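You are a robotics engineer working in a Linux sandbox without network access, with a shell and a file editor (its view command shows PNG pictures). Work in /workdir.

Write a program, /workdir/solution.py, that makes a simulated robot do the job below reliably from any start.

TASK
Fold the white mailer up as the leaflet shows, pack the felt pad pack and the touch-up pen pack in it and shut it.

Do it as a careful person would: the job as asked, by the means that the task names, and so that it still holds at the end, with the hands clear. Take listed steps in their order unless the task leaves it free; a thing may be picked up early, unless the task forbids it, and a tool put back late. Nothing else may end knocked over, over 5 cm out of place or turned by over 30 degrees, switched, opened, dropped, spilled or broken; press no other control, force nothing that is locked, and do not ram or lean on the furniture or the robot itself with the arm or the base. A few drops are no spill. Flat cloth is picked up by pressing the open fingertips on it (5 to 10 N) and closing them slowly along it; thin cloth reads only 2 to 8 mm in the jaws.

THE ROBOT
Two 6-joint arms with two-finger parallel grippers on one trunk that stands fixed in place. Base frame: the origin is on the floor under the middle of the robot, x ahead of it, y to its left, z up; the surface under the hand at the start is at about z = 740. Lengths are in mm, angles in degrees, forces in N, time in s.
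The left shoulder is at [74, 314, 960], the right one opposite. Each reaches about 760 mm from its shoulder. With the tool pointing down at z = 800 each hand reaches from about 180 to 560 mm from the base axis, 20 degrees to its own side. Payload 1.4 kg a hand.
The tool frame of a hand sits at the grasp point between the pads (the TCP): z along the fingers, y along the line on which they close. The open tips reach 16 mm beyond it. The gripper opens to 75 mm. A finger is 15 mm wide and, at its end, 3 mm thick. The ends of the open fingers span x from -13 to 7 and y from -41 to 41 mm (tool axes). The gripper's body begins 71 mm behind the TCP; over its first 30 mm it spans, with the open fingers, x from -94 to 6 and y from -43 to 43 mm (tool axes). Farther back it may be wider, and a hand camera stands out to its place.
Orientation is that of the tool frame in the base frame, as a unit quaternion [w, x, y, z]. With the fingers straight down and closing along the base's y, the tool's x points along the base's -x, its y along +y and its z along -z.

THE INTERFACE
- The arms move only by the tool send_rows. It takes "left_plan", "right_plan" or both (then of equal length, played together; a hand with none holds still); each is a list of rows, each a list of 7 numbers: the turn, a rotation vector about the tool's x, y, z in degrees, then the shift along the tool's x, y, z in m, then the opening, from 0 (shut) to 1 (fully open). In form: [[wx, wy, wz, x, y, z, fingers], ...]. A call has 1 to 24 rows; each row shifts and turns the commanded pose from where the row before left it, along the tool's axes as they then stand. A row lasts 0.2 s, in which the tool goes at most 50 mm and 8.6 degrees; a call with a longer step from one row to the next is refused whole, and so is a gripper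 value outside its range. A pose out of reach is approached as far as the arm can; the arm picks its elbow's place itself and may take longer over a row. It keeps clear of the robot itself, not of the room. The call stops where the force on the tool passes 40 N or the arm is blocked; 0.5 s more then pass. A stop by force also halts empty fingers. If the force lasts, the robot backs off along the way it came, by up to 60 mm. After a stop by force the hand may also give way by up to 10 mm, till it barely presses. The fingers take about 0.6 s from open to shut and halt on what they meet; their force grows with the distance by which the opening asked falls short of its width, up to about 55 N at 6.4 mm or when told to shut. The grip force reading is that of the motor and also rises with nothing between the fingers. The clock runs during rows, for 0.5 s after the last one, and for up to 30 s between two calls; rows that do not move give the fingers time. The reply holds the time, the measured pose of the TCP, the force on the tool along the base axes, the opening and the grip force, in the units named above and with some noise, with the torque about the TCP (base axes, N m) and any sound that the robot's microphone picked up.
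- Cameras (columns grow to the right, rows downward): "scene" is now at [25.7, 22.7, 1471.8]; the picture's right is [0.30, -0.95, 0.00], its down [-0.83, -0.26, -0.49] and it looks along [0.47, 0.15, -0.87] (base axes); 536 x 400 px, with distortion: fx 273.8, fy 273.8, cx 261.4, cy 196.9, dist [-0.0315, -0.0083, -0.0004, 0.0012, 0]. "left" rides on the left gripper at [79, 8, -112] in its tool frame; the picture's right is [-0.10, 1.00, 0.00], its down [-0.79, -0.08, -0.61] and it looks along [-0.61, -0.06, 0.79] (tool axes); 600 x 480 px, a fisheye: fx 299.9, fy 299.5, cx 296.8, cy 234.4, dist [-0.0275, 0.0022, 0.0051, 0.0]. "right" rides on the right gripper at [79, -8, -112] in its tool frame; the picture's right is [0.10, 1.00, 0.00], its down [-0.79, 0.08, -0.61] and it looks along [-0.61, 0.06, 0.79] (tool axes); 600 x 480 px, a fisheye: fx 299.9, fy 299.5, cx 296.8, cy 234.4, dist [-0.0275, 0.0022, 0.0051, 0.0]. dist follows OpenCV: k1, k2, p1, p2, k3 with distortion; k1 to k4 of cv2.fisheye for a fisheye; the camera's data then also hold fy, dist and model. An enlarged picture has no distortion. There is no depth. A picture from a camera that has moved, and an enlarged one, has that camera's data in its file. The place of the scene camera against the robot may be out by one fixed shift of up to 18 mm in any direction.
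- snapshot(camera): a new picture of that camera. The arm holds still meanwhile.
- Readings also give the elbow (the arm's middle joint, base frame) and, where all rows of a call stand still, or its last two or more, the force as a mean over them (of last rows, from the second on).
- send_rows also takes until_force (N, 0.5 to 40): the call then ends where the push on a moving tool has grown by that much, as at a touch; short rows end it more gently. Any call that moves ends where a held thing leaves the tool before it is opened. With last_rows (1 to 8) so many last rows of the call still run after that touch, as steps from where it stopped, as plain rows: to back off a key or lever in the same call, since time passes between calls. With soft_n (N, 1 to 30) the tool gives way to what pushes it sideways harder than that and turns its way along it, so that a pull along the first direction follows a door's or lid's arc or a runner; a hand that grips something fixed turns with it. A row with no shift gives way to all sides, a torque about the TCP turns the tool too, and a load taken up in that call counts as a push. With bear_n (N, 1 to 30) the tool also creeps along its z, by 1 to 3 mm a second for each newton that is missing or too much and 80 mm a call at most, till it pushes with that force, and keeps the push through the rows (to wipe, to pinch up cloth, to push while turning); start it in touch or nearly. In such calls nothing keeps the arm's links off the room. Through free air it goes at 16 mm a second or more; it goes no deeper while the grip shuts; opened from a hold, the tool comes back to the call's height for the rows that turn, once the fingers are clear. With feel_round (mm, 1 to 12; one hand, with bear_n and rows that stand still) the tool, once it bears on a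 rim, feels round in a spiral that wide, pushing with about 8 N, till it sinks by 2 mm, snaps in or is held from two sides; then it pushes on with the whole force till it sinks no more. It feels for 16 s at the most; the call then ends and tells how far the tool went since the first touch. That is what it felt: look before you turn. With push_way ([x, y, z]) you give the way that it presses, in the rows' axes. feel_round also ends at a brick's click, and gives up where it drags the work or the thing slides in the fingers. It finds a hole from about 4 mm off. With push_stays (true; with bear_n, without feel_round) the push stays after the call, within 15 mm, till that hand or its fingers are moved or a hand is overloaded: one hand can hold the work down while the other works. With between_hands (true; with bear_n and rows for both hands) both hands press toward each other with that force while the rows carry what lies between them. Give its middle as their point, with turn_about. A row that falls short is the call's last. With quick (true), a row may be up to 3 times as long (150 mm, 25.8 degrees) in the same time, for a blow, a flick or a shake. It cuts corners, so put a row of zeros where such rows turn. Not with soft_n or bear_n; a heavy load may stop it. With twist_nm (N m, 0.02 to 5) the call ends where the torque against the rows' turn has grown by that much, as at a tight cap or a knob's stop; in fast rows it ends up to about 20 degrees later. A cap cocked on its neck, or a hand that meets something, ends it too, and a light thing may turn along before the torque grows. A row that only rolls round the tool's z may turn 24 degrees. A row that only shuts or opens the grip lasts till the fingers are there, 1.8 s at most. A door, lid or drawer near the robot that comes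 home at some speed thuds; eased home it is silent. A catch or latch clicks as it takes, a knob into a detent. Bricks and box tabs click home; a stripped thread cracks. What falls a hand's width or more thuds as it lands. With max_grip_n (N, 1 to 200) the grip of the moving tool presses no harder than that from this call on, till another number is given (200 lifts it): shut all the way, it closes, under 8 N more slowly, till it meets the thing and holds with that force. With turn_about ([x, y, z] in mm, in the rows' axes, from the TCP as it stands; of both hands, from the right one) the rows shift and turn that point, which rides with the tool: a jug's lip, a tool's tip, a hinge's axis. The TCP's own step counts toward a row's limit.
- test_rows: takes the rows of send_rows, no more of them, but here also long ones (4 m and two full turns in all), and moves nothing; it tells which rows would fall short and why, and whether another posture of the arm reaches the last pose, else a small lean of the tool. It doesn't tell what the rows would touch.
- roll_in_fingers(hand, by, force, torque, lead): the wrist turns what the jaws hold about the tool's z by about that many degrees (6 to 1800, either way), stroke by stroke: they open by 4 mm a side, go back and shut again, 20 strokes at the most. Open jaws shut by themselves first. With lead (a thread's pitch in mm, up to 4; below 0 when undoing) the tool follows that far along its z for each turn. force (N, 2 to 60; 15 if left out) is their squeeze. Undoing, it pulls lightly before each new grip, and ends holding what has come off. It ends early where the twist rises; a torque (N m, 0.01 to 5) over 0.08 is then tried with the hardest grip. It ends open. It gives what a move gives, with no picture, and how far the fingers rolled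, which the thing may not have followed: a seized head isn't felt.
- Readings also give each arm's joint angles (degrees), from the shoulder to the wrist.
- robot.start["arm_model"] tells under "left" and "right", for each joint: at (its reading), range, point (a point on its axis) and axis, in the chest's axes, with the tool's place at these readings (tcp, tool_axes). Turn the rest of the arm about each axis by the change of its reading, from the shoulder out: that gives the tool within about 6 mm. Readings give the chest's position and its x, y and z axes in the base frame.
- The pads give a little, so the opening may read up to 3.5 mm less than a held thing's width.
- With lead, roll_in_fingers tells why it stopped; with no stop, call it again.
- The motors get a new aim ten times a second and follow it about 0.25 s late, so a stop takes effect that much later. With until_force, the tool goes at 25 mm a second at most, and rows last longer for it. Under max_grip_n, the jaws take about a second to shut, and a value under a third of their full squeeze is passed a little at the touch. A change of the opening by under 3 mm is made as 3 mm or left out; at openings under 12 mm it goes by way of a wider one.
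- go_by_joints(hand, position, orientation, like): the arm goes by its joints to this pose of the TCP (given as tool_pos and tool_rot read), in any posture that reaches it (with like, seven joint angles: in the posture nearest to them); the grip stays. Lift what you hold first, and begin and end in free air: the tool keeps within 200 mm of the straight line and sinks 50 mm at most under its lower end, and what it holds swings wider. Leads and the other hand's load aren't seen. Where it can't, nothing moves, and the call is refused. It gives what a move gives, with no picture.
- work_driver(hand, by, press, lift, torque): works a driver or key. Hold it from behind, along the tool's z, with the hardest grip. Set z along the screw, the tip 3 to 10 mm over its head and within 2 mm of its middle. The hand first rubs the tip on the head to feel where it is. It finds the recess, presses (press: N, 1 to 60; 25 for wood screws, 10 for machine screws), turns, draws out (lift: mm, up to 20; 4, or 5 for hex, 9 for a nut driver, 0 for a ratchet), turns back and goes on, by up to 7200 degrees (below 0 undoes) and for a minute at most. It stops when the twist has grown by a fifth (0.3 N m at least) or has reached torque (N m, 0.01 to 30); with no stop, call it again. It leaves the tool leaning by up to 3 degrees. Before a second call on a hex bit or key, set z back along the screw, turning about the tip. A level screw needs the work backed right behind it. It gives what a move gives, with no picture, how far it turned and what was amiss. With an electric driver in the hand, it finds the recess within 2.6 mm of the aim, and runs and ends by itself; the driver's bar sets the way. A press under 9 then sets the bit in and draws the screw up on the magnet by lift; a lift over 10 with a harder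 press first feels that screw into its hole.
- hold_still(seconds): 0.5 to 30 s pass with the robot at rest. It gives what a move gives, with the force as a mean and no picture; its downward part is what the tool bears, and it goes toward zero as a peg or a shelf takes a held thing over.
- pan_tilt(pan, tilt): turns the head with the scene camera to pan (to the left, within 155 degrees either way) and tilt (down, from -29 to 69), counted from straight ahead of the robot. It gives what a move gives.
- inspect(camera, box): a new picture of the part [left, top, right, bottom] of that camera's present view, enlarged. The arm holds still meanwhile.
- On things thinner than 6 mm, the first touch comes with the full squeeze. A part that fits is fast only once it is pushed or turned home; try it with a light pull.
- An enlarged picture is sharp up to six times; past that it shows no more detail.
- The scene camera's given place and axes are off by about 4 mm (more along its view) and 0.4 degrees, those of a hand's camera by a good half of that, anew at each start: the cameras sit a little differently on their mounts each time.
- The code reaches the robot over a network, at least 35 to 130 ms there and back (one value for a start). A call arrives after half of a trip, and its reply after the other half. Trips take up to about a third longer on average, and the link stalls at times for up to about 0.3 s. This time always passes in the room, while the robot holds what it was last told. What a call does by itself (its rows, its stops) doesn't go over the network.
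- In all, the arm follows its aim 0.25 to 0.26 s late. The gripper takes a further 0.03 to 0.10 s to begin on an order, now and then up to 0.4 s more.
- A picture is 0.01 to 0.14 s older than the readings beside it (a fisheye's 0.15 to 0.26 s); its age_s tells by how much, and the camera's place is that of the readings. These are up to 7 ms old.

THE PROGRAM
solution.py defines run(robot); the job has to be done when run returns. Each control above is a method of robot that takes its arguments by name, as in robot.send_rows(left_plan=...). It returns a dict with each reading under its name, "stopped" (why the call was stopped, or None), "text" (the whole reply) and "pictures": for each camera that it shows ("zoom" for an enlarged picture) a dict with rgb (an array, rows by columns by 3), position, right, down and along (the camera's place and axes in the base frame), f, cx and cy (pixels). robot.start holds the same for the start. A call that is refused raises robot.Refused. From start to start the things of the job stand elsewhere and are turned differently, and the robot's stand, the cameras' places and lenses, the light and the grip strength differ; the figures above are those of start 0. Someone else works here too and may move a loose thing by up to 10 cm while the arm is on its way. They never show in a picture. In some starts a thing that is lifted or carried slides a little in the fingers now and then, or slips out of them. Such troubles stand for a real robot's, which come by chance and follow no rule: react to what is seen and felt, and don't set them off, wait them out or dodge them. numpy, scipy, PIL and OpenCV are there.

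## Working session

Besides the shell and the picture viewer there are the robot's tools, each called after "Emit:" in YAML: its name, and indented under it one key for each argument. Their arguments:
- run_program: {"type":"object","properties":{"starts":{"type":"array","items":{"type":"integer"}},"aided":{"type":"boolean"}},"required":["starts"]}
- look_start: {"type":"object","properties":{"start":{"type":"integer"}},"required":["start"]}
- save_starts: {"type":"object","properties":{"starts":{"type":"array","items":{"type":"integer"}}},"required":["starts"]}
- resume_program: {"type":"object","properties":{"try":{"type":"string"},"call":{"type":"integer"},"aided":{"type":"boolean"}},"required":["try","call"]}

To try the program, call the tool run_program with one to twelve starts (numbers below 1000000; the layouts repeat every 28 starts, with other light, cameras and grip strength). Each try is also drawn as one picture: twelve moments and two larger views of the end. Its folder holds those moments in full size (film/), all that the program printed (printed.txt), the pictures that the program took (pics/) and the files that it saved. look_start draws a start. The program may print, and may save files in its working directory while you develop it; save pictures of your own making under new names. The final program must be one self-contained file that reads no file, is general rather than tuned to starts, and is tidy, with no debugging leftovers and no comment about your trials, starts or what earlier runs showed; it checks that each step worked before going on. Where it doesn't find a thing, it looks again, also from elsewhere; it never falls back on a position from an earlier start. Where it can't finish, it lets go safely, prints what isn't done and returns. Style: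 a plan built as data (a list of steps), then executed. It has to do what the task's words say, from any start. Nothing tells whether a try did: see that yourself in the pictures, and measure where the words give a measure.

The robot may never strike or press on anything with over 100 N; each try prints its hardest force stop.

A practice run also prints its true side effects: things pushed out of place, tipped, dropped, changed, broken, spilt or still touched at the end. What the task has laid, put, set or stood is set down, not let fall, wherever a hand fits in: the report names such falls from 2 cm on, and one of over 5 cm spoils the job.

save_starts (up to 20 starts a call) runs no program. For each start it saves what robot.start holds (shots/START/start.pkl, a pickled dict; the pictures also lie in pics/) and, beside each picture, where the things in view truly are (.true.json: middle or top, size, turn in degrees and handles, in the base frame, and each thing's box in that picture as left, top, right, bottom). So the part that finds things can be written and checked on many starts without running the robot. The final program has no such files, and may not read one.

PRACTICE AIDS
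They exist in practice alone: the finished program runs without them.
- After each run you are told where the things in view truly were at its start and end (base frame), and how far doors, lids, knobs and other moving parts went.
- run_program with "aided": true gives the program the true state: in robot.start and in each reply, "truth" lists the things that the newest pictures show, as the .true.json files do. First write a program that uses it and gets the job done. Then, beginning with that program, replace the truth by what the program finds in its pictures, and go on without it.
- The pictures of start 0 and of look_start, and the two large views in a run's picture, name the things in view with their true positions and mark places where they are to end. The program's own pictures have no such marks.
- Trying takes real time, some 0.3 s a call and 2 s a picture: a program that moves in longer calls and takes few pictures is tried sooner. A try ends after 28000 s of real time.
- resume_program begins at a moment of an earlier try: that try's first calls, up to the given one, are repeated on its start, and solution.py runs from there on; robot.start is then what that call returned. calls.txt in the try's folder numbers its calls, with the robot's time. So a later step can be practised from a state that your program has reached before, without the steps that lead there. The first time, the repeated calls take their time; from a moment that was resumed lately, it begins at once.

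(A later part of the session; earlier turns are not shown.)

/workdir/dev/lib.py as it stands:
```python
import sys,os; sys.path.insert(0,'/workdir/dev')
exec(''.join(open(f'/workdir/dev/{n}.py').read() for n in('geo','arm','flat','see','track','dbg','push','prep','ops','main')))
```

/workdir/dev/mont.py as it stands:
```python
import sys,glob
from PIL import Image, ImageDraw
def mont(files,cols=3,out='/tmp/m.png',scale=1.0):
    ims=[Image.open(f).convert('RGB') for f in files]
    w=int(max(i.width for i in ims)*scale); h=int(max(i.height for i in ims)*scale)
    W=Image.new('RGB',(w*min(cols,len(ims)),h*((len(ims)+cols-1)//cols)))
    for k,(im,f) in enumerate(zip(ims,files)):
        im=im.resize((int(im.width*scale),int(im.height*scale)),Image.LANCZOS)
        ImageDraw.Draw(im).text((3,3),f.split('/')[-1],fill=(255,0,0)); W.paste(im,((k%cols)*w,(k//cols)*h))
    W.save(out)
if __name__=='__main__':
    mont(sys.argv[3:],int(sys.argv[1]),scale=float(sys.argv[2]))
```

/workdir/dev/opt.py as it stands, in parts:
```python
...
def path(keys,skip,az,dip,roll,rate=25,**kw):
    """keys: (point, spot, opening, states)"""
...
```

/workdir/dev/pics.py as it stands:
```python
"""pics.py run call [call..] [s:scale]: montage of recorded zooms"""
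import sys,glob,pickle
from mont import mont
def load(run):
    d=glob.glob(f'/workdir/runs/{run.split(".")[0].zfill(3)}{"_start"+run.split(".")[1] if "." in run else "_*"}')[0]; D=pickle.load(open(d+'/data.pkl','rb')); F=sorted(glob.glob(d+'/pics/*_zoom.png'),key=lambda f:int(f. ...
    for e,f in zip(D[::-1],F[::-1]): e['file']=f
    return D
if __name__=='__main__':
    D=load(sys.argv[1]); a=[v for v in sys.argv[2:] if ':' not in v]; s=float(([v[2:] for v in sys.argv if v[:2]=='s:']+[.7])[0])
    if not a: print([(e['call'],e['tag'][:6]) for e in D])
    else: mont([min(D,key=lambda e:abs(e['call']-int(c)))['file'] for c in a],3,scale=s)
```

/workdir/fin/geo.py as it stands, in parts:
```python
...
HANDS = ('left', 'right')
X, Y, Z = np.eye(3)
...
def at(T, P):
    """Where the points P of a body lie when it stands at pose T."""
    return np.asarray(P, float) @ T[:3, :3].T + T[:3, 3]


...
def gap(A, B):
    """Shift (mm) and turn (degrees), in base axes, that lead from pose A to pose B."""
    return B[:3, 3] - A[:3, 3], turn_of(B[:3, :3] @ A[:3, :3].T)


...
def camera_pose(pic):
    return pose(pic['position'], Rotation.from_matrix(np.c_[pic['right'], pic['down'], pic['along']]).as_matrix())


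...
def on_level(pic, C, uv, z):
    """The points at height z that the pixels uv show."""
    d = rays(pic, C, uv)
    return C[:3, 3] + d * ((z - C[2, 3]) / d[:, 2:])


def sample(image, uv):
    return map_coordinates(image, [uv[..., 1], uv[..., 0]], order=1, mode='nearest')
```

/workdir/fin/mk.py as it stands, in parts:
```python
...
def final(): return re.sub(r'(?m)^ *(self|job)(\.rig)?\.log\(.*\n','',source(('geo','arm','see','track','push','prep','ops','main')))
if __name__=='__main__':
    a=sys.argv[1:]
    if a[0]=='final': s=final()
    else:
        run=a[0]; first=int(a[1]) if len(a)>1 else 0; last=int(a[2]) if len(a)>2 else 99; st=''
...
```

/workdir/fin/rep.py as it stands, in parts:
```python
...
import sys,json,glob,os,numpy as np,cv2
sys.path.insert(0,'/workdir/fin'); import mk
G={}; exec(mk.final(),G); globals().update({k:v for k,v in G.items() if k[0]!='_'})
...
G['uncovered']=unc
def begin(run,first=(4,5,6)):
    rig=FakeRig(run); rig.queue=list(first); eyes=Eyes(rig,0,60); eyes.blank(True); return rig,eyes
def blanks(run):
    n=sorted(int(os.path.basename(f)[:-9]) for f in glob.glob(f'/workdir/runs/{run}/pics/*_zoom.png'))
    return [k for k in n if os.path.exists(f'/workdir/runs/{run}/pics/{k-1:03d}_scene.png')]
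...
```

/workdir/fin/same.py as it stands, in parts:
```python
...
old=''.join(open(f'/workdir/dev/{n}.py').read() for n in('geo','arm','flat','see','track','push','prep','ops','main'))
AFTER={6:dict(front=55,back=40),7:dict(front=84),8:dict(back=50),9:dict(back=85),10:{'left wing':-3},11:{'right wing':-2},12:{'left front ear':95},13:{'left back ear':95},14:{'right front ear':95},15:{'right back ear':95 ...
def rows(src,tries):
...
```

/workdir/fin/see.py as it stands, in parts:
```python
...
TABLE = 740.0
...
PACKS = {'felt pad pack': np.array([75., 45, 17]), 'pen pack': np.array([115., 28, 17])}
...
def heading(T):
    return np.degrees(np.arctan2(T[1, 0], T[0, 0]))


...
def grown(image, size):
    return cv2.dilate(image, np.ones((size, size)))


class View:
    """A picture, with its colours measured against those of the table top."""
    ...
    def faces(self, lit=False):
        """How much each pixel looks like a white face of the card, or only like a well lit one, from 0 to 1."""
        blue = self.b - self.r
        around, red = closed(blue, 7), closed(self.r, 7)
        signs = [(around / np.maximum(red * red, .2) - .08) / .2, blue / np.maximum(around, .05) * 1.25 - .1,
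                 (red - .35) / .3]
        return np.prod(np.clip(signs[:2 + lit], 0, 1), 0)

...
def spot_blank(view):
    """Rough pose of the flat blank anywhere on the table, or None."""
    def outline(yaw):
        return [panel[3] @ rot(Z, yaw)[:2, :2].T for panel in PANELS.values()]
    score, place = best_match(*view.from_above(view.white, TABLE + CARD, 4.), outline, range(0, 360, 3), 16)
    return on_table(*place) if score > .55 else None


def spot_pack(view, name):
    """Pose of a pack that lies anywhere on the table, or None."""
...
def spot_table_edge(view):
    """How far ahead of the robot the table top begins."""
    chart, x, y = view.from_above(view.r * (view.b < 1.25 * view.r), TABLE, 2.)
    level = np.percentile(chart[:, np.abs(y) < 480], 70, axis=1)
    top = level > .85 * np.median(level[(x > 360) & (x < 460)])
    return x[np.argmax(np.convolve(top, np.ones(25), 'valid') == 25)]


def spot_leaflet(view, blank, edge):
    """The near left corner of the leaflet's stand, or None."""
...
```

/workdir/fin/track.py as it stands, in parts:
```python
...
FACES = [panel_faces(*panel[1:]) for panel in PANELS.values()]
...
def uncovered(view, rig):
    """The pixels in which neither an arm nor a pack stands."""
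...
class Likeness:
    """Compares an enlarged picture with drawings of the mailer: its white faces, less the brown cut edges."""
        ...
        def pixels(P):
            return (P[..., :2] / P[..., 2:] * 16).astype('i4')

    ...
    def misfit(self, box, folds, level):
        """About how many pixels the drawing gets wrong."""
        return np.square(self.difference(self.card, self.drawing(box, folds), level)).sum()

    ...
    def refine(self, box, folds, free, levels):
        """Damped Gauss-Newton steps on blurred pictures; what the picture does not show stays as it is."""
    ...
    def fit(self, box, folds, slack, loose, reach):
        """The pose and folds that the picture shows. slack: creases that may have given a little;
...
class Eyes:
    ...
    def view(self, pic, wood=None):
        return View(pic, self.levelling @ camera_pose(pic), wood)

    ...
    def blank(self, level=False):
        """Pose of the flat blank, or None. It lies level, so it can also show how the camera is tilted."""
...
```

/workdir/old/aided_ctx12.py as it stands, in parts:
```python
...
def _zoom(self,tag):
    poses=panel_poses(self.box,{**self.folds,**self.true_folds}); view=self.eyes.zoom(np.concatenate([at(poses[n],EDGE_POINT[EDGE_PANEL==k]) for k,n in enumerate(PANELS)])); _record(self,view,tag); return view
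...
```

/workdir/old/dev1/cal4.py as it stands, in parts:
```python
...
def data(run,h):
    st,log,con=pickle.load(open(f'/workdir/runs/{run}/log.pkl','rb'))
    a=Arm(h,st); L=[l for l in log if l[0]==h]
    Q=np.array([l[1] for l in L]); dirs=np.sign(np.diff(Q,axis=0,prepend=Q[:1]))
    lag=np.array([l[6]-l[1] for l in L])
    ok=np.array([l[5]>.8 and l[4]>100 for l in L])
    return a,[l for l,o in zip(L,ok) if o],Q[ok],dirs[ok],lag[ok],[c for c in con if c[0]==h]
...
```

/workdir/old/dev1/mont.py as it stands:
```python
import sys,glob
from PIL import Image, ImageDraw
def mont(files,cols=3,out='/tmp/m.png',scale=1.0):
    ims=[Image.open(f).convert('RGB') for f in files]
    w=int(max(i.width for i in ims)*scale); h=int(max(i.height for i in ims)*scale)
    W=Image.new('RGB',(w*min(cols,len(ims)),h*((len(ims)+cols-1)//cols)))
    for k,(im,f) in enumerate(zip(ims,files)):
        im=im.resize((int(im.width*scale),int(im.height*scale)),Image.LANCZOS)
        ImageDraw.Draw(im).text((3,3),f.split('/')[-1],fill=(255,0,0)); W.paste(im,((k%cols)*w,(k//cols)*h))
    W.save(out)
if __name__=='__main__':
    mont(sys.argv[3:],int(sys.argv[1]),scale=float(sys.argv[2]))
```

View /tmp/m.png

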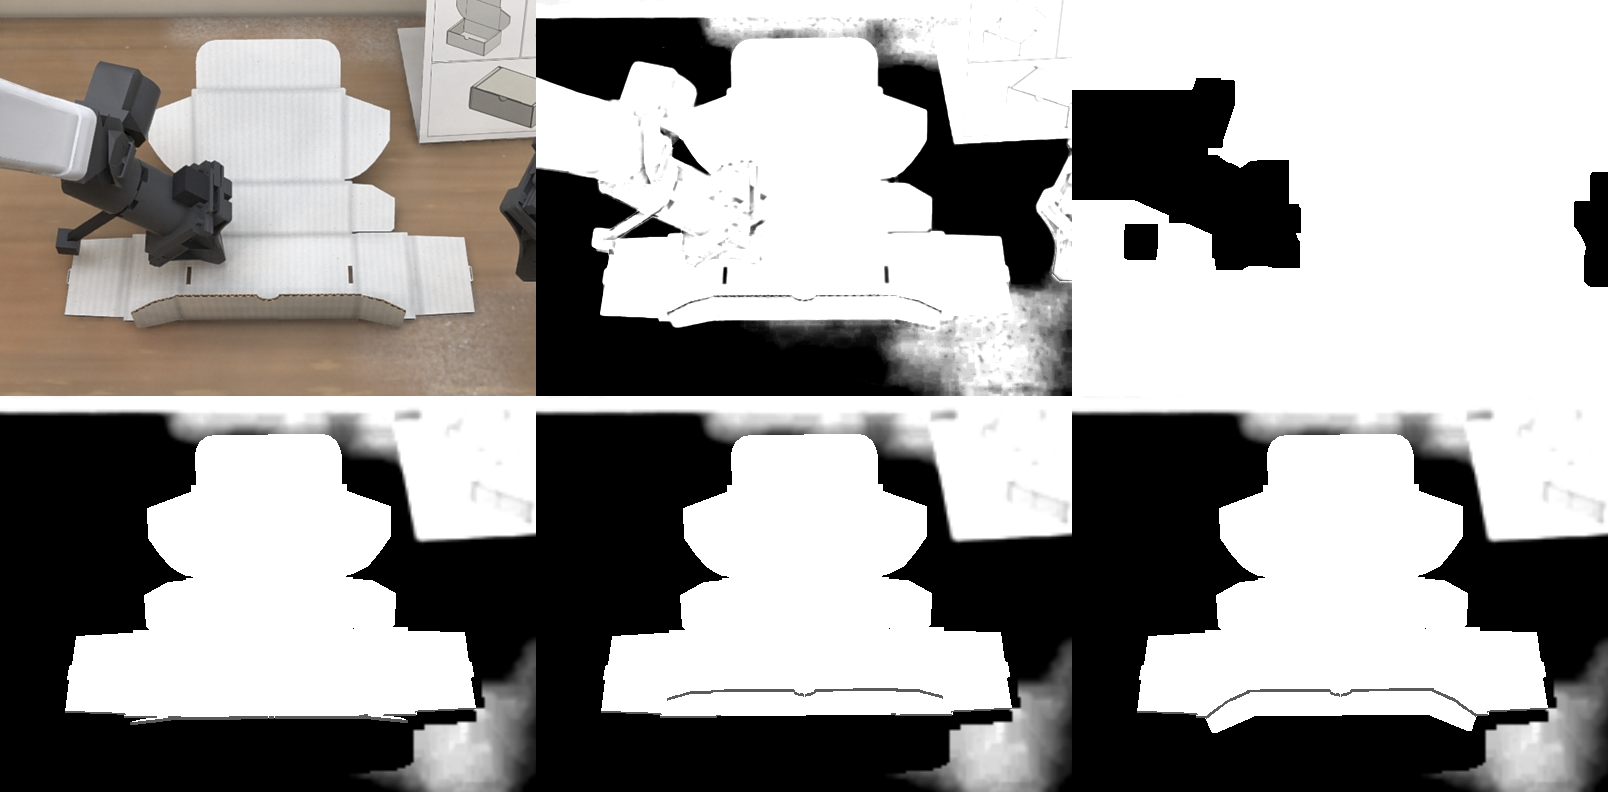

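```bash
cd /workdir; ls dev fin /tmp/*.py; ls runs/*/data.pkl | wc -l; nproc; grep -l data.pkl dev/*.py fin/*.py /tmp/*.py *.py 2>/dev/null
```

```text
/tmp/a.py
/tmp/b.py
/tmp/c72.py
/tmp/ch.py
/tmp/d.py
/tmp/d88.py
/tmp/e.py
/tmp/e1.py
/tmp/e2.py
/tmp/e3.py
/tmp/e4.py
/tmp/e5.py
/tmp/ed.py
/tmp/ef.py
/tmp/gl.py
/tmp/gl2.py
/tmp/gl3.py
/tmp/j.py
/tmp/k.py
/tmp/o1.py
/tmp/o2.py
/tmp/p.py
/tmp/p2.py
/tmp/patch.py
/tmp/pen.py
/tmp/pk.py
/tmp/r88.py
/tmp/r90.py
/tmp/r90b.py
/tmp/s.py
/tmp/sheet.py
/tmp/t.py
/tmp/t2.py
/tmp/t3.py
/tmp/w.py
/tmp/x.py

dev:
aided.py
arm.py
body.py
dbg.py
dry.py
ds.py
exp.py
flat.py
geo.py
hand.pkl
lib.py
main.py
mk.py
mont.py
ops.py
opt.py
pics.py
prep.py
psim.py
push.py
reach.sh
scan.py
see.py
t.py
track.py
tt.py
tt.sh
util.py

fin:
aided.py
arm.py
clear.py
dbg.py
ends.py
ex.py
geo.py
lint.py
main.py
mk.py
ops.py
prep.py
probe.py
psim.py
push.py
rep.py
rt.py
same.py
see.py
surv.py
t.py
track.py
82
2
dev/aided.py
dev/pics.py
fin/aided.py
/tmp/pk.py
```

```bash
cd /workdir; cat dev/tt.py dev/tt.sh dev/ds.py; ls runs/*/data.pkl | cut -d/ -f2 | tr '\n' ' '
```

```text
"""tt.py run.. [c:calls] [t:tolerance factor] [x:code]: chain the tracker over recorded looks"""
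from ds import *
import time
opt=lambda k,d:([v[2:] for v in sys.argv[1:] if v[:2]==k+':']+[d])[0]
exec(opt('x','pass')); calls=[int(c) for c in opt('c','0').split(',')]; TOL=float(opt('t',1)); ims=[]
for run in [v for v in sys.argv[1:] if ':' not in v]:
    D=dataset(run); box,folds=D[0]['prior']; folds={'floor':0,**folds}; E=[]; Q=[]; shown=0; t=time.time()
    for e in D:
        if not int(opt('a',0))<=e['step']<=int(opt('b',99)): box,folds=e['box'],{'floor':0,**e['folds']}; continue
        if calls[0]:
            if e['call'] not in calls: continue
            box,folds=e['prior']; folds={'floor':0,**folds}
        e['old']=run in('75','76','77','80'); L=likeness(e); free=[*slack_of(e,folds),*loose_of(e)]; box,folds=L.fit(box,folds,slack_of(e,folds),loose_of(e),int(opt('r',1))); settle(e,folds); Q.append(L.agreement(box,folds))
        d,w=gap(e['box'],box); err={k:folds[k]-e['folds'].get(k,0) for k in PANELS}; E.append([*d[:2],w[2]])
        lim=lambda k:TOL*(1+(e['step']>25))*{'tuck':5+10*(e['step']>25),'floor':1.5,'front':2.5,'back':2.5+3*(e['folds']['back']<50),'lid':3,'outer':4,'top':12,'inner':12}.get(k.split()[-1],5)
        bad=[f"{short(k)}={folds[k]:.0f}/{e['folds'].get(k,0):.0f}" for k in PANELS if abs(err[k])>lim(k) and k in e['seen']+['floor'] and (k in free or abs(err[k])>3*lim(k))]
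        shown+=bool(bad or np.abs(d).max()>2.2*TOL or abs(w[2])>.8*TOL)
        if (bad or np.abs(d).max()>2.2*TOL or abs(w[2])>.8*TOL) and shown<=int(opt('n',12)) or calls[0]: print(run,e['call'],e['step'],np.r_[d[:2],w[2]],' '.join(bad),'m%.0f/%.0f q%.2f'%(L.misfit(box,folds),L.misfit(e['box'],e['folds']),Q[-1]))
        if calls[0]: ims.append(np.hstack([L.view.pic['rgb'][...,::-1],overlay(L,box,folds)]))
    print(run,shown,'of',len(E),'mean',np.mean(E,0),'sd',np.std(E,0),'q',np.percentile(Q,[0,50])*100,'%.1fs'%((time.time()-t)/len(E)))
if ims: cv2.imwrite('/tmp/m.png',np.vstack([cv2.resize(i,(1072,400)) for i in ims]))
# tt.sh "runs a" "runs b" options
export OMP_NUM_THREADS=1 OPENBLAS_NUM_THREADS=1; a=$1; b=$2; shift; shift
python tt.py $a "$@" > /tmp/a.txt 2>&1 & python tt.py $b "$@" > /tmp/b.txt 2>&1; wait; cat /tmp/a.txt /tmp/b.txt | cut -c1-130
from lib import *
import glob,util
from pics import load as _load
def view_of(f,lev,wood=None):
    pic=util.load(f); return View(pic,lev@camera_pose(pic),wood)
def dataset(run,looks=True):
    D=_load(run); d=os.path.dirname(D[0]['file']); num=lambda f:int(f.split('/')[-1].split('_')[0])
    S=[f for f in glob.glob(d+'/*_scene.png') if num(f)<num(D[0]['file'])]
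    if D[0]['step']!=6 or not S: S=[f for f in glob.glob('/workdir/runs/'+({'10':'067_start10'}.get(d.split('start')[1][:-5]) or '081_start'+d.split('start')[1][:-5])+'/pics/*_scene.png') if '10/' in f or num(f)<num(_load('81.'+d.split('start')[1][:-5])[0]['file'])]
    whole=view_of(max(S,key=num),D[0]['levelling'],D[0]['wood'])
    for e in D: e['whole']=whole; e['old']=run in('75','76','77','80')
    return [e for e in D if e['tag']=='look' or not looks]
def scenery_of(whole):
    B=spot_blank(whole); m=np.zeros(whole.r.shape,'u1')
    for p in PANELS.values(): cv2.fillPoly(m,[whole.pixels(at(B,np.c_[p[3],np.zeros(len(p[3]))])).round().astype('i4')],1)
    return whole.faces()*(1-cv2.dilate(m,np.ones((7,7))))
_S={}
def likeness(e):
    v=view_of(e['file'],e['levelling'],e['wood']); w=e['whole']
    if id(w) not in _S: _S[id(w)]=scenery_of(w)
    uv=w.pixels(on_level(v.pic,v.camera,np.indices(v.r.shape)[::-1].reshape(2,-1).T,TABLE)).reshape(*v.r.shape,2).astype('f4')
    return Likeness(v,cv2.remap(_S[id(w)],uv,None,cv2.INTER_LINEAR),uncovered(v,[a[0] for a in e['arms'].values()]),'lid' in loose_of(e))
def loose_of(e):
    if 'loose' in e: return e['loose']
    k=e['step']
    if e['old']: k={21:21,22:21,23:21,24:23,25:24,26:25,27:26,28:26}.get(k,k)
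    if k==26 and e['folds']['tuck']>95: return dict(lid=range(int(e['prior'][1]['lid'])-12,int(e['prior'][1]['lid'])+40,3),tuck=range(95,141,9))
    return PLAN[k].loose
def short(k): return ''.join(w[0] for w in k.split()) if ' ' in k else k
def overlay(L,b,f):
    im=L.drawing(b,f); return (np.dstack([L.card,L.card,im])*(.45+.55*L.known[...,None])).astype('u1')

EARS=[f'{s} {w} ear' for s in HANDS for w in('front','back')]; WINGS=['left wing','right wing']
def slack_of(e,f):
    if 'slack' in e: return e['slack']
    j=Job.__new__(Job); j.folds=f; j.locked={s for s in HANDS if f[s+' outer']>82}; j.holds={0:'lid' if e['step']==23+e['old'] else 0}; return j.slack()
def settle(e,f):
    for s in HANDS:
        if f[s+' outer']>82 and e['step'] in(18,20): f.update({s+' outer':90,s+' top':81,s+' inner':98,s+' front ear':90,s+' back ear':90,'front':89,'back':89.5 if e['step']==20 else f['back']})
056_start10 056_start5 059_start10 060_start10 061_start10 063_start10 066_start10 068_start10 069_start10 070_start10 071_start10 072_start10 073_start10 074_start10 075_start10 076_start10 077_start10 078_start10 080_start10 081_start1 081_start2 081_start3 081_start4 082_start2 083_start0 083_start1 083_start3 083_start4 084_start4 085_start4 086_start3 087_start3 088_start4 088_start5 088_start6 088_start7 089_start4 090_start7 091_start4 092_start2 092_start7 092_start8 092_start9 093_start10 093_start11 093_start12 093_start13 098_start13 099_start13 100_start13 101_start13 102_start13 103_start13 104_start13 105_start13 106_start31 106_start35 106_start39 106_start41 109_start18 109_start21 112_start21 113_start18 114_start46 114_start49 115_start49 116_start49 118_start24 118_start74 119_start24 120_start24 122_start60 125_start66 126_start66 127_start66 128_start66 129_start66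 130_start66 131_start66 132_start66 136_start68 136_start72 
```

```bash
cd /workdir; cat dev/pics.py | head -20; cat > fin/tb.py <<'EOF'
"""tb.py part/parts a:first b:last [r:old=>new] [x:code]: the tracker on recorded looks, each from its recorded prior"""
import sys,json,glob,os,pickle,numpy as np,cv2
sys.path.insert(0,'/workdir/fin'); import mk
opt=lambda k,d:([v[2:] for v in sys.argv[1:] if v[:2]==k+':']+[d])[0]
src=mk.final()
for r in [v[2:] for v in sys.argv if v[:2]=='r:']:
    a,b=r.split('=>'); assert a in src,a; src=src.replace(a,b)
exec(src); np.set_printoptions(precision=1,suppress=True,linewidth=170)
def load(f):
    d={k:np.array(v) if isinstance(v,list) else v for k,v in json.load(open(f[:-4]+'.json')).items()}; d['rgb']=cv2.imread(f)[...,::-1].copy(); return d
num=lambda f:int(os.path.basename(f).split('_')[0])
class A:
    def __init__(s,c): s.c,s.q=c,0
    def true_chain(s,q): return s.c
class R: pass
def records(run):
    D=pickle.load(open(f'/workdir/runs/{run}/data.pkl','rb')); Z=sorted(glob.glob(f'/workdir/runs/{run}/pics/*_zoom.png'),key=num)[-len(D):]
    S=[f for f in glob.glob(f'/workdir/runs/{run}/pics/*_scene.png') if num(f)<num(Z[0])]
    pic=load(max(S,key=num)); whole=View(pic,D[0]['levelling']@camera_pose(pic),D[0]['wood']); B=spot_blank(whole); m=np.zeros(whole.r.shape,'u1')
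    for o in FACES: cv2.fillPoly(m,[whole.pixels(at(B,o[1,:,:3])).round().astype('i4')],1)
    sc=whole.faces()*(1-grown(m,7))*(whole.r>.45)
    for e,f in zip(D,Z):
        if e['tag']=='look' and int(opt('a',0))<=e['step']<=int(opt('b',99)):
            pic=load(f); v=View(pic,e['levelling']@camera_pose(pic),e['wood']); rig=R(); rig.arms={n:A(a[0]) for n,a in e['arms'].items()}
            g=on_level(v.pic,v.camera,np.indices(v.r.shape)[::-1].reshape(2,-1).T,TABLE)
            yield e,Likeness(v,sample(sc,whole.pixels(g)).reshape(v.r.shape),uncovered(v,rig),'lid' in e['loose'])
RUNS=opt('u','106_start31 106_start35 106_start39 106_start41 109_start18 109_start21 114_start46 114_start49 118_start24 118_start74 125_start66 136_start68 136_start72 093_start10 093_start11 093_start12 093_start13 092_start7 092_start8 092_start9').split()
def short(k): return ''.join(w[0] for w in k.split()) if ' ' in k else k
if __name__=='__main__':
    p,n=map(int,sys.argv[1].split('/')); tot=bad=0; E=[]
    for run in RUNS[p::n]:
        for e,L in records(run):
            box,folds=e['prior']; loose=e['loose']; exec(opt('x','pass')); box,folds=L.fit(box,folds,e['slack'],loose,1); d,w=gap(e['box'],box); tot+=1
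            ks=[k for k in (*e['slack'],*loose) if k in e['seen']]; E+=[min(abs(folds[k]-e['folds'][k]),10) for k in ks if k.split()[-1] in('front','back','ear','wing')]
            off=[f"{short(k)}={folds[k]:.0f}/{e['folds'][k]:.0f}" for k in dict.fromkeys(ks) if abs(folds[k]-e['folds'][k])>{'front':4,'back':5,'lid':8,'outer':6,'top':99,'inner':99,'tuck':25}.get(k.split()[-1],9)]
            if off or np.abs(d).max()>4 or abs(w[2])>1.3: bad+=1; print(run,e['call'],e['step'],np.r_[d[:2],w[2]],*off,flush=True)
    print('bad',bad,'of',tot,'mean angle error %.2f'%np.mean(E))
EOF
cat > /tmp/cs.py <<'EOF'
import sys; sys.path.insert(0,'/workdir/fin'); sys.argv+=['a:7','b:9']
import tb; from tb import *
for run in RUNS:
  try:
    for e,L in records(run):
        if e['folds']['front']<75 or e['folds']['back']>60: continue
        f={**e['prior'][1],**e['folds']}; box,f=L.refine(e['box'],f,['front','left front ear','right front ear','back'],(2,1,1)); o=[]
        for c in range(30,221,20): tb.CUT_SHADE=c; o.append(L.misfit(box,f,1))
        tb.CUT_SHADE=90; print(run,e['step'],'best shade',30+20*np.argmin(o),'ears',[round(e['folds'][s+' front ear']) for s in HANDS],'front',round(e['folds']['front']),'gain',round(L.misfit(box,{**f,'front':60},1)-o[3]))
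  except Exception as x: print(run,repr(x)[:80])
EOF
OMP_NUM_THREADS=1 python /tmp/cs.py
```

```text
"""pics.py run call [call..] [s:scale]: montage of recorded zooms"""
import sys,glob,pickle
from mont import mont
def load(run):
    d=glob.glob(f'/workdir/runs/{run.split(".")[0].zfill(3)}{"_start"+run.split(".")[1] if "." in run else "_*"}')[0]; D=pickle.load(open(d+'/data.pkl','rb')); F=sorted(glob.glob(d+'/pics/*_zoom.png'),key=lambda f:int(f.split('/')[-1].split('_')[0]))
    for e,f in zip(D[::-1],F[::-1]): e['file']=f
    return D
if __name__=='__main__':
    D=load(sys.argv[1]); a=[v for v in sys.argv[2:] if ':' not in v]; s=float(([v[2:] for v in sys.argv if v[:2]=='s:']+[.7])[0])
    if not a: print([(e['call'],e['tag'][:6]) for e in D])
    else: mont([min(D,key=lambda e:abs(e['call']-int(c)))['file'] for c in a],3,scale=s)
106_start31 7 best shade 130 ears [-14, -14] front 88 gain 341
106_start31 8 best shade 110 ears [-14, -14] front 88 gain 320
106_start31 8 best shade 150 ears [-14, -14] front 88 gain 312
106_start31 9 best shade 150 ears [-14, -14] front 88 gain 302
106_start35 7 best shade 130 ears [-11, -11] front 87 gain 76
106_start35 8 best shade 110 ears [-11, -11] front 87 gain 139
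106_start35 8 best shade 130 ears [-11, -11] front 86 gain 155
106_start35 9 best shade 130 ears [-11, -11] front 86 gain 186
106_start39 7 best shade 90 ears [-14, -14] front 88 gain 195
106_start39 8 best shade 90 ears [-14, -14] front 88 gain 266
106_start39 8 best shade 110 ears [-14, -14] front 88 gain 281
106_start39 9 best shade 110 ears [-14, -14] front 88 gain 296
106_start41 7 best shade 110 ears [-10, -10] front 86 gain 154
106_start41 8 best shade 110 ears [-10, -10] front 86 gain 135
106_start41 8 best shade 150 ears [-10, -10] front 86 gain 153
106_start41 9 best shade 150 ears [-10, -10] front 86 gain 193
109_start18 7 best shade 130 ears [-10, -10] front 86 gain 158
109_start18 8 best shade 110 ears [-10, -10] front 86 gain 156
109_start18 8 best shade 150 ears [-10, -10] front 86 gain 148
109_start18 9 best shade 150 ears [-10, -10] front 86 gain 183
109_start18 9 best shade 150 ears [-10, -10] front 86 gain 162
109_start18 9 best shade 150 ears [-10, -10] front 86 gain 163
109_start21 7 best shade 150 ears [-12, -12] front 87 gain 108
109_start21 8 best shade 110 ears [-12, -12] front 87 gain 191
109_start21 8 best shade 130 ears [-12, -12] front 87 gain 176
109_start21 9 best shade 150 ears [-12, -12] front 87 gain 183
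114_start46 8 best shade 110 ears [0, 0] front 103 gain 142
114_start46 9 best shade 110 ears [-10, -10] front 86 gain 110
114_start49 8 best shade 150 ears [0, 0] front 104 gain 16
114_start49 9 best shade 130 ears [-14, -14] front 88 gain 124
118_start24 8 best shade 110 ears [0, 0] front 104 gain 10
118_start24 9 best shade 130 ears [-12, -12] front 87 gain 74
118_start74 8 best shade 110 ears [0, 0] front 104 gain 87
118_start74 9 best shade 110 ears [-11, -11] front 87 gain 189
125_start66 8 best shade 130 ears [0, 0] front 103 gain 80
125_start66 9 best shade 150 ears [-10, -10] front 86 gain 140
136_start68 8 best shade 130 ears [0, 0] front 104 gain 186
136_start68 9 best shade 110 ears [-11, -11] front 87 gain 297
136_start72 8 best shade 130 ears [0, 0] front 104 gain 134
136_start72 9 best shade 130 ears [-14, -14] front 88 gain 278
093_start10 7 best shade 110 ears [-11, -11] front 86 gain 246
093_start10 8 best shade 90 ears [-11, -11] front 86 gain 253
093_start10 8 best shade 130 ears [-11, -11] front 86 gain 280
093_start10 9 best shade 110 ears [-11, -11] front 86 gain 311
093_start11 7 best shade 130 ears [-10, -10] front 86 gain 238
093_start11 8 best shade 130 ears [-10, -10] front 86 gain 190
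093_start11 8 best shade 170 ears [-10, -10] front 86 gain 167
093_start11 9 best shade 150 ears [-10, -10] front 86 gain 194
093_start12 7 best shade 150 ears [-10, -10] front 86 gain 222
093_start12 8 best shade 130 ears [-10, -10] front 86 gain 293
093_start12 8 best shade 150 ears [-10, -10] front 86 gain 285
093_start12 9 best shade 150 ears [-10, -10] front 86 gain 416
093_start13 7 best shade 130 ears [-9, -9] front 86 gain 97
093_start13 8 best shade 130 ears [-9, -9] front 86 gain 127
093_start13 8 best shade 130 ears [-9, -9] front 86 gain 126
093_start13 9 best shade 150 ears [-9, -9] front 86 gain 120
092_start7 7 best shade 130 ears [-13, -13] front 87 gain 139
092_start7 8 best shade 110 ears [-13, -13] front 87 gain 134
092_start7 8 best shade 130 ears [-13, -13] front 87 gain 120
092_start7 9 best shade 130 ears [-13, -13] front 87 gain 125
092_start8 7 best shade 170 ears [-12, -12] front 87 gain 179
092_start8 8 best shade 150 ears [-12, -12] front 87 gain 151
092_start8 8 best shade 170 ears [-12, -12] front 87 gain 136
092_start8 9 best shade 170 ears [-12, -12] front 87 gain 199
092_start9 7 best shade 150 ears [-8, -8] front 85 gain 76
092_start9 8 best shade 130 ears [-8, -8] front 85 gain 124
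092_start9 8 best shade 150 ears [-8, -8] front 85 gain 117
092_start9 9 best shade 170 ears [-8, -8] front 85 gain 120
```

```bash
cd /workdir/fin; export OMP_NUM_THREADS=1 OPENBLAS_NUM_THREADS=1; U='u:106_start35 106_start39 106_start41 109_start21 114_start49 118_start24 125_start66 136_start72 093_start13 092_start8'
(nohup python tb.py 0/1 "$U" > /tmp/tb90.txt 2>&1 &) ; (nohup python tb.py 0/1 "$U" 'r:CUT_SHADE = 90=>CUT_SHADE = 130' > /tmp/tb130.txt 2>&1 &) ; sleep 3
sed -i 's/^def begin(run,first=(4,5,6)):/def begin(run):\n    n=blanks(run)[0]; first=(n-2,n-1,n)/' rep.py
cat > /tmp/r88.py <<'EOF'
import sys; sys.path.insert(0,'/workdir/fin')
from rep import *
for run in sys.argv[1:]:
    rig,eyes=begin(run); n=blanks(run)[0]; v=eyes.view(load(run,n+1,'scene')); rig.queue=[n-1,n]; box=eyes.blank(); edge=spot_table_edge(v); print(run,'edge',edge,'leaflet',spot_leaflet(v,box,edge)); out=[]
    for n in blanks(run)[:5]:
        rig.queue=[n-1,n]; T=eyes.blank(); out.append(f'{n}:'+('-' if T is None else '%.0f,%.0f,%.0f'%(*T[:2,3],heading(T))))
    print(' '.join(out))
    v=eyes.view(load(run,blanks(run)[2]-1,'scene')); print({k:(T[:2,3],round(heading(T))) for k in PACKS for T in [spot_pack(v,k)] if T is not None})
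EOF
python /tmp/r88.py 139_start88 139_start94; cd ..; python - <<'EOF'
import cv2,glob,numpy as np
F=sorted(glob.glob('/workdir/runs/139_start88/pics/*_scene.png'),key=lambda f:int(f.split('/')[-1][:3]))
F=[f for f in F if 55<int(f.split('/')[-1][:3])<230][:12]; ims=[]
for f in F:
    i=cv2.imread(f); cv2.putText(i,f.split('/')[-1][:3],(5,20),0,.7,(0,0,255),2); ims.append(cv2.resize(i,(429,320)))
cv2.imwrite('/tmp/m.png',np.vstack([np.hstack(ims[k:k+4]) for k in(0,4,8)]))
EOF
```

```text
139_start88 edge 214.0 leaflet [ 550. -146.]
6:339,27,114 36:339,27,114 58:339,27,114 82:328,17,98 99:321,10,90
{'felt pad pack': (array([ 387.6, -381.8]), 9), 'pen pack': (array([410.7, 425.7]), 2)}
139_start94 edge 206.0 leaflet [ 556. -113.]
7:425,119,-112 38:425,119,-112 77:425,119,-112 94:419,153,-106 96:419,153,-106
{'felt pad pack': (array([ 413.7, -354.3]), -2), 'pen pack': (array([413., 455.]), 0)}
```

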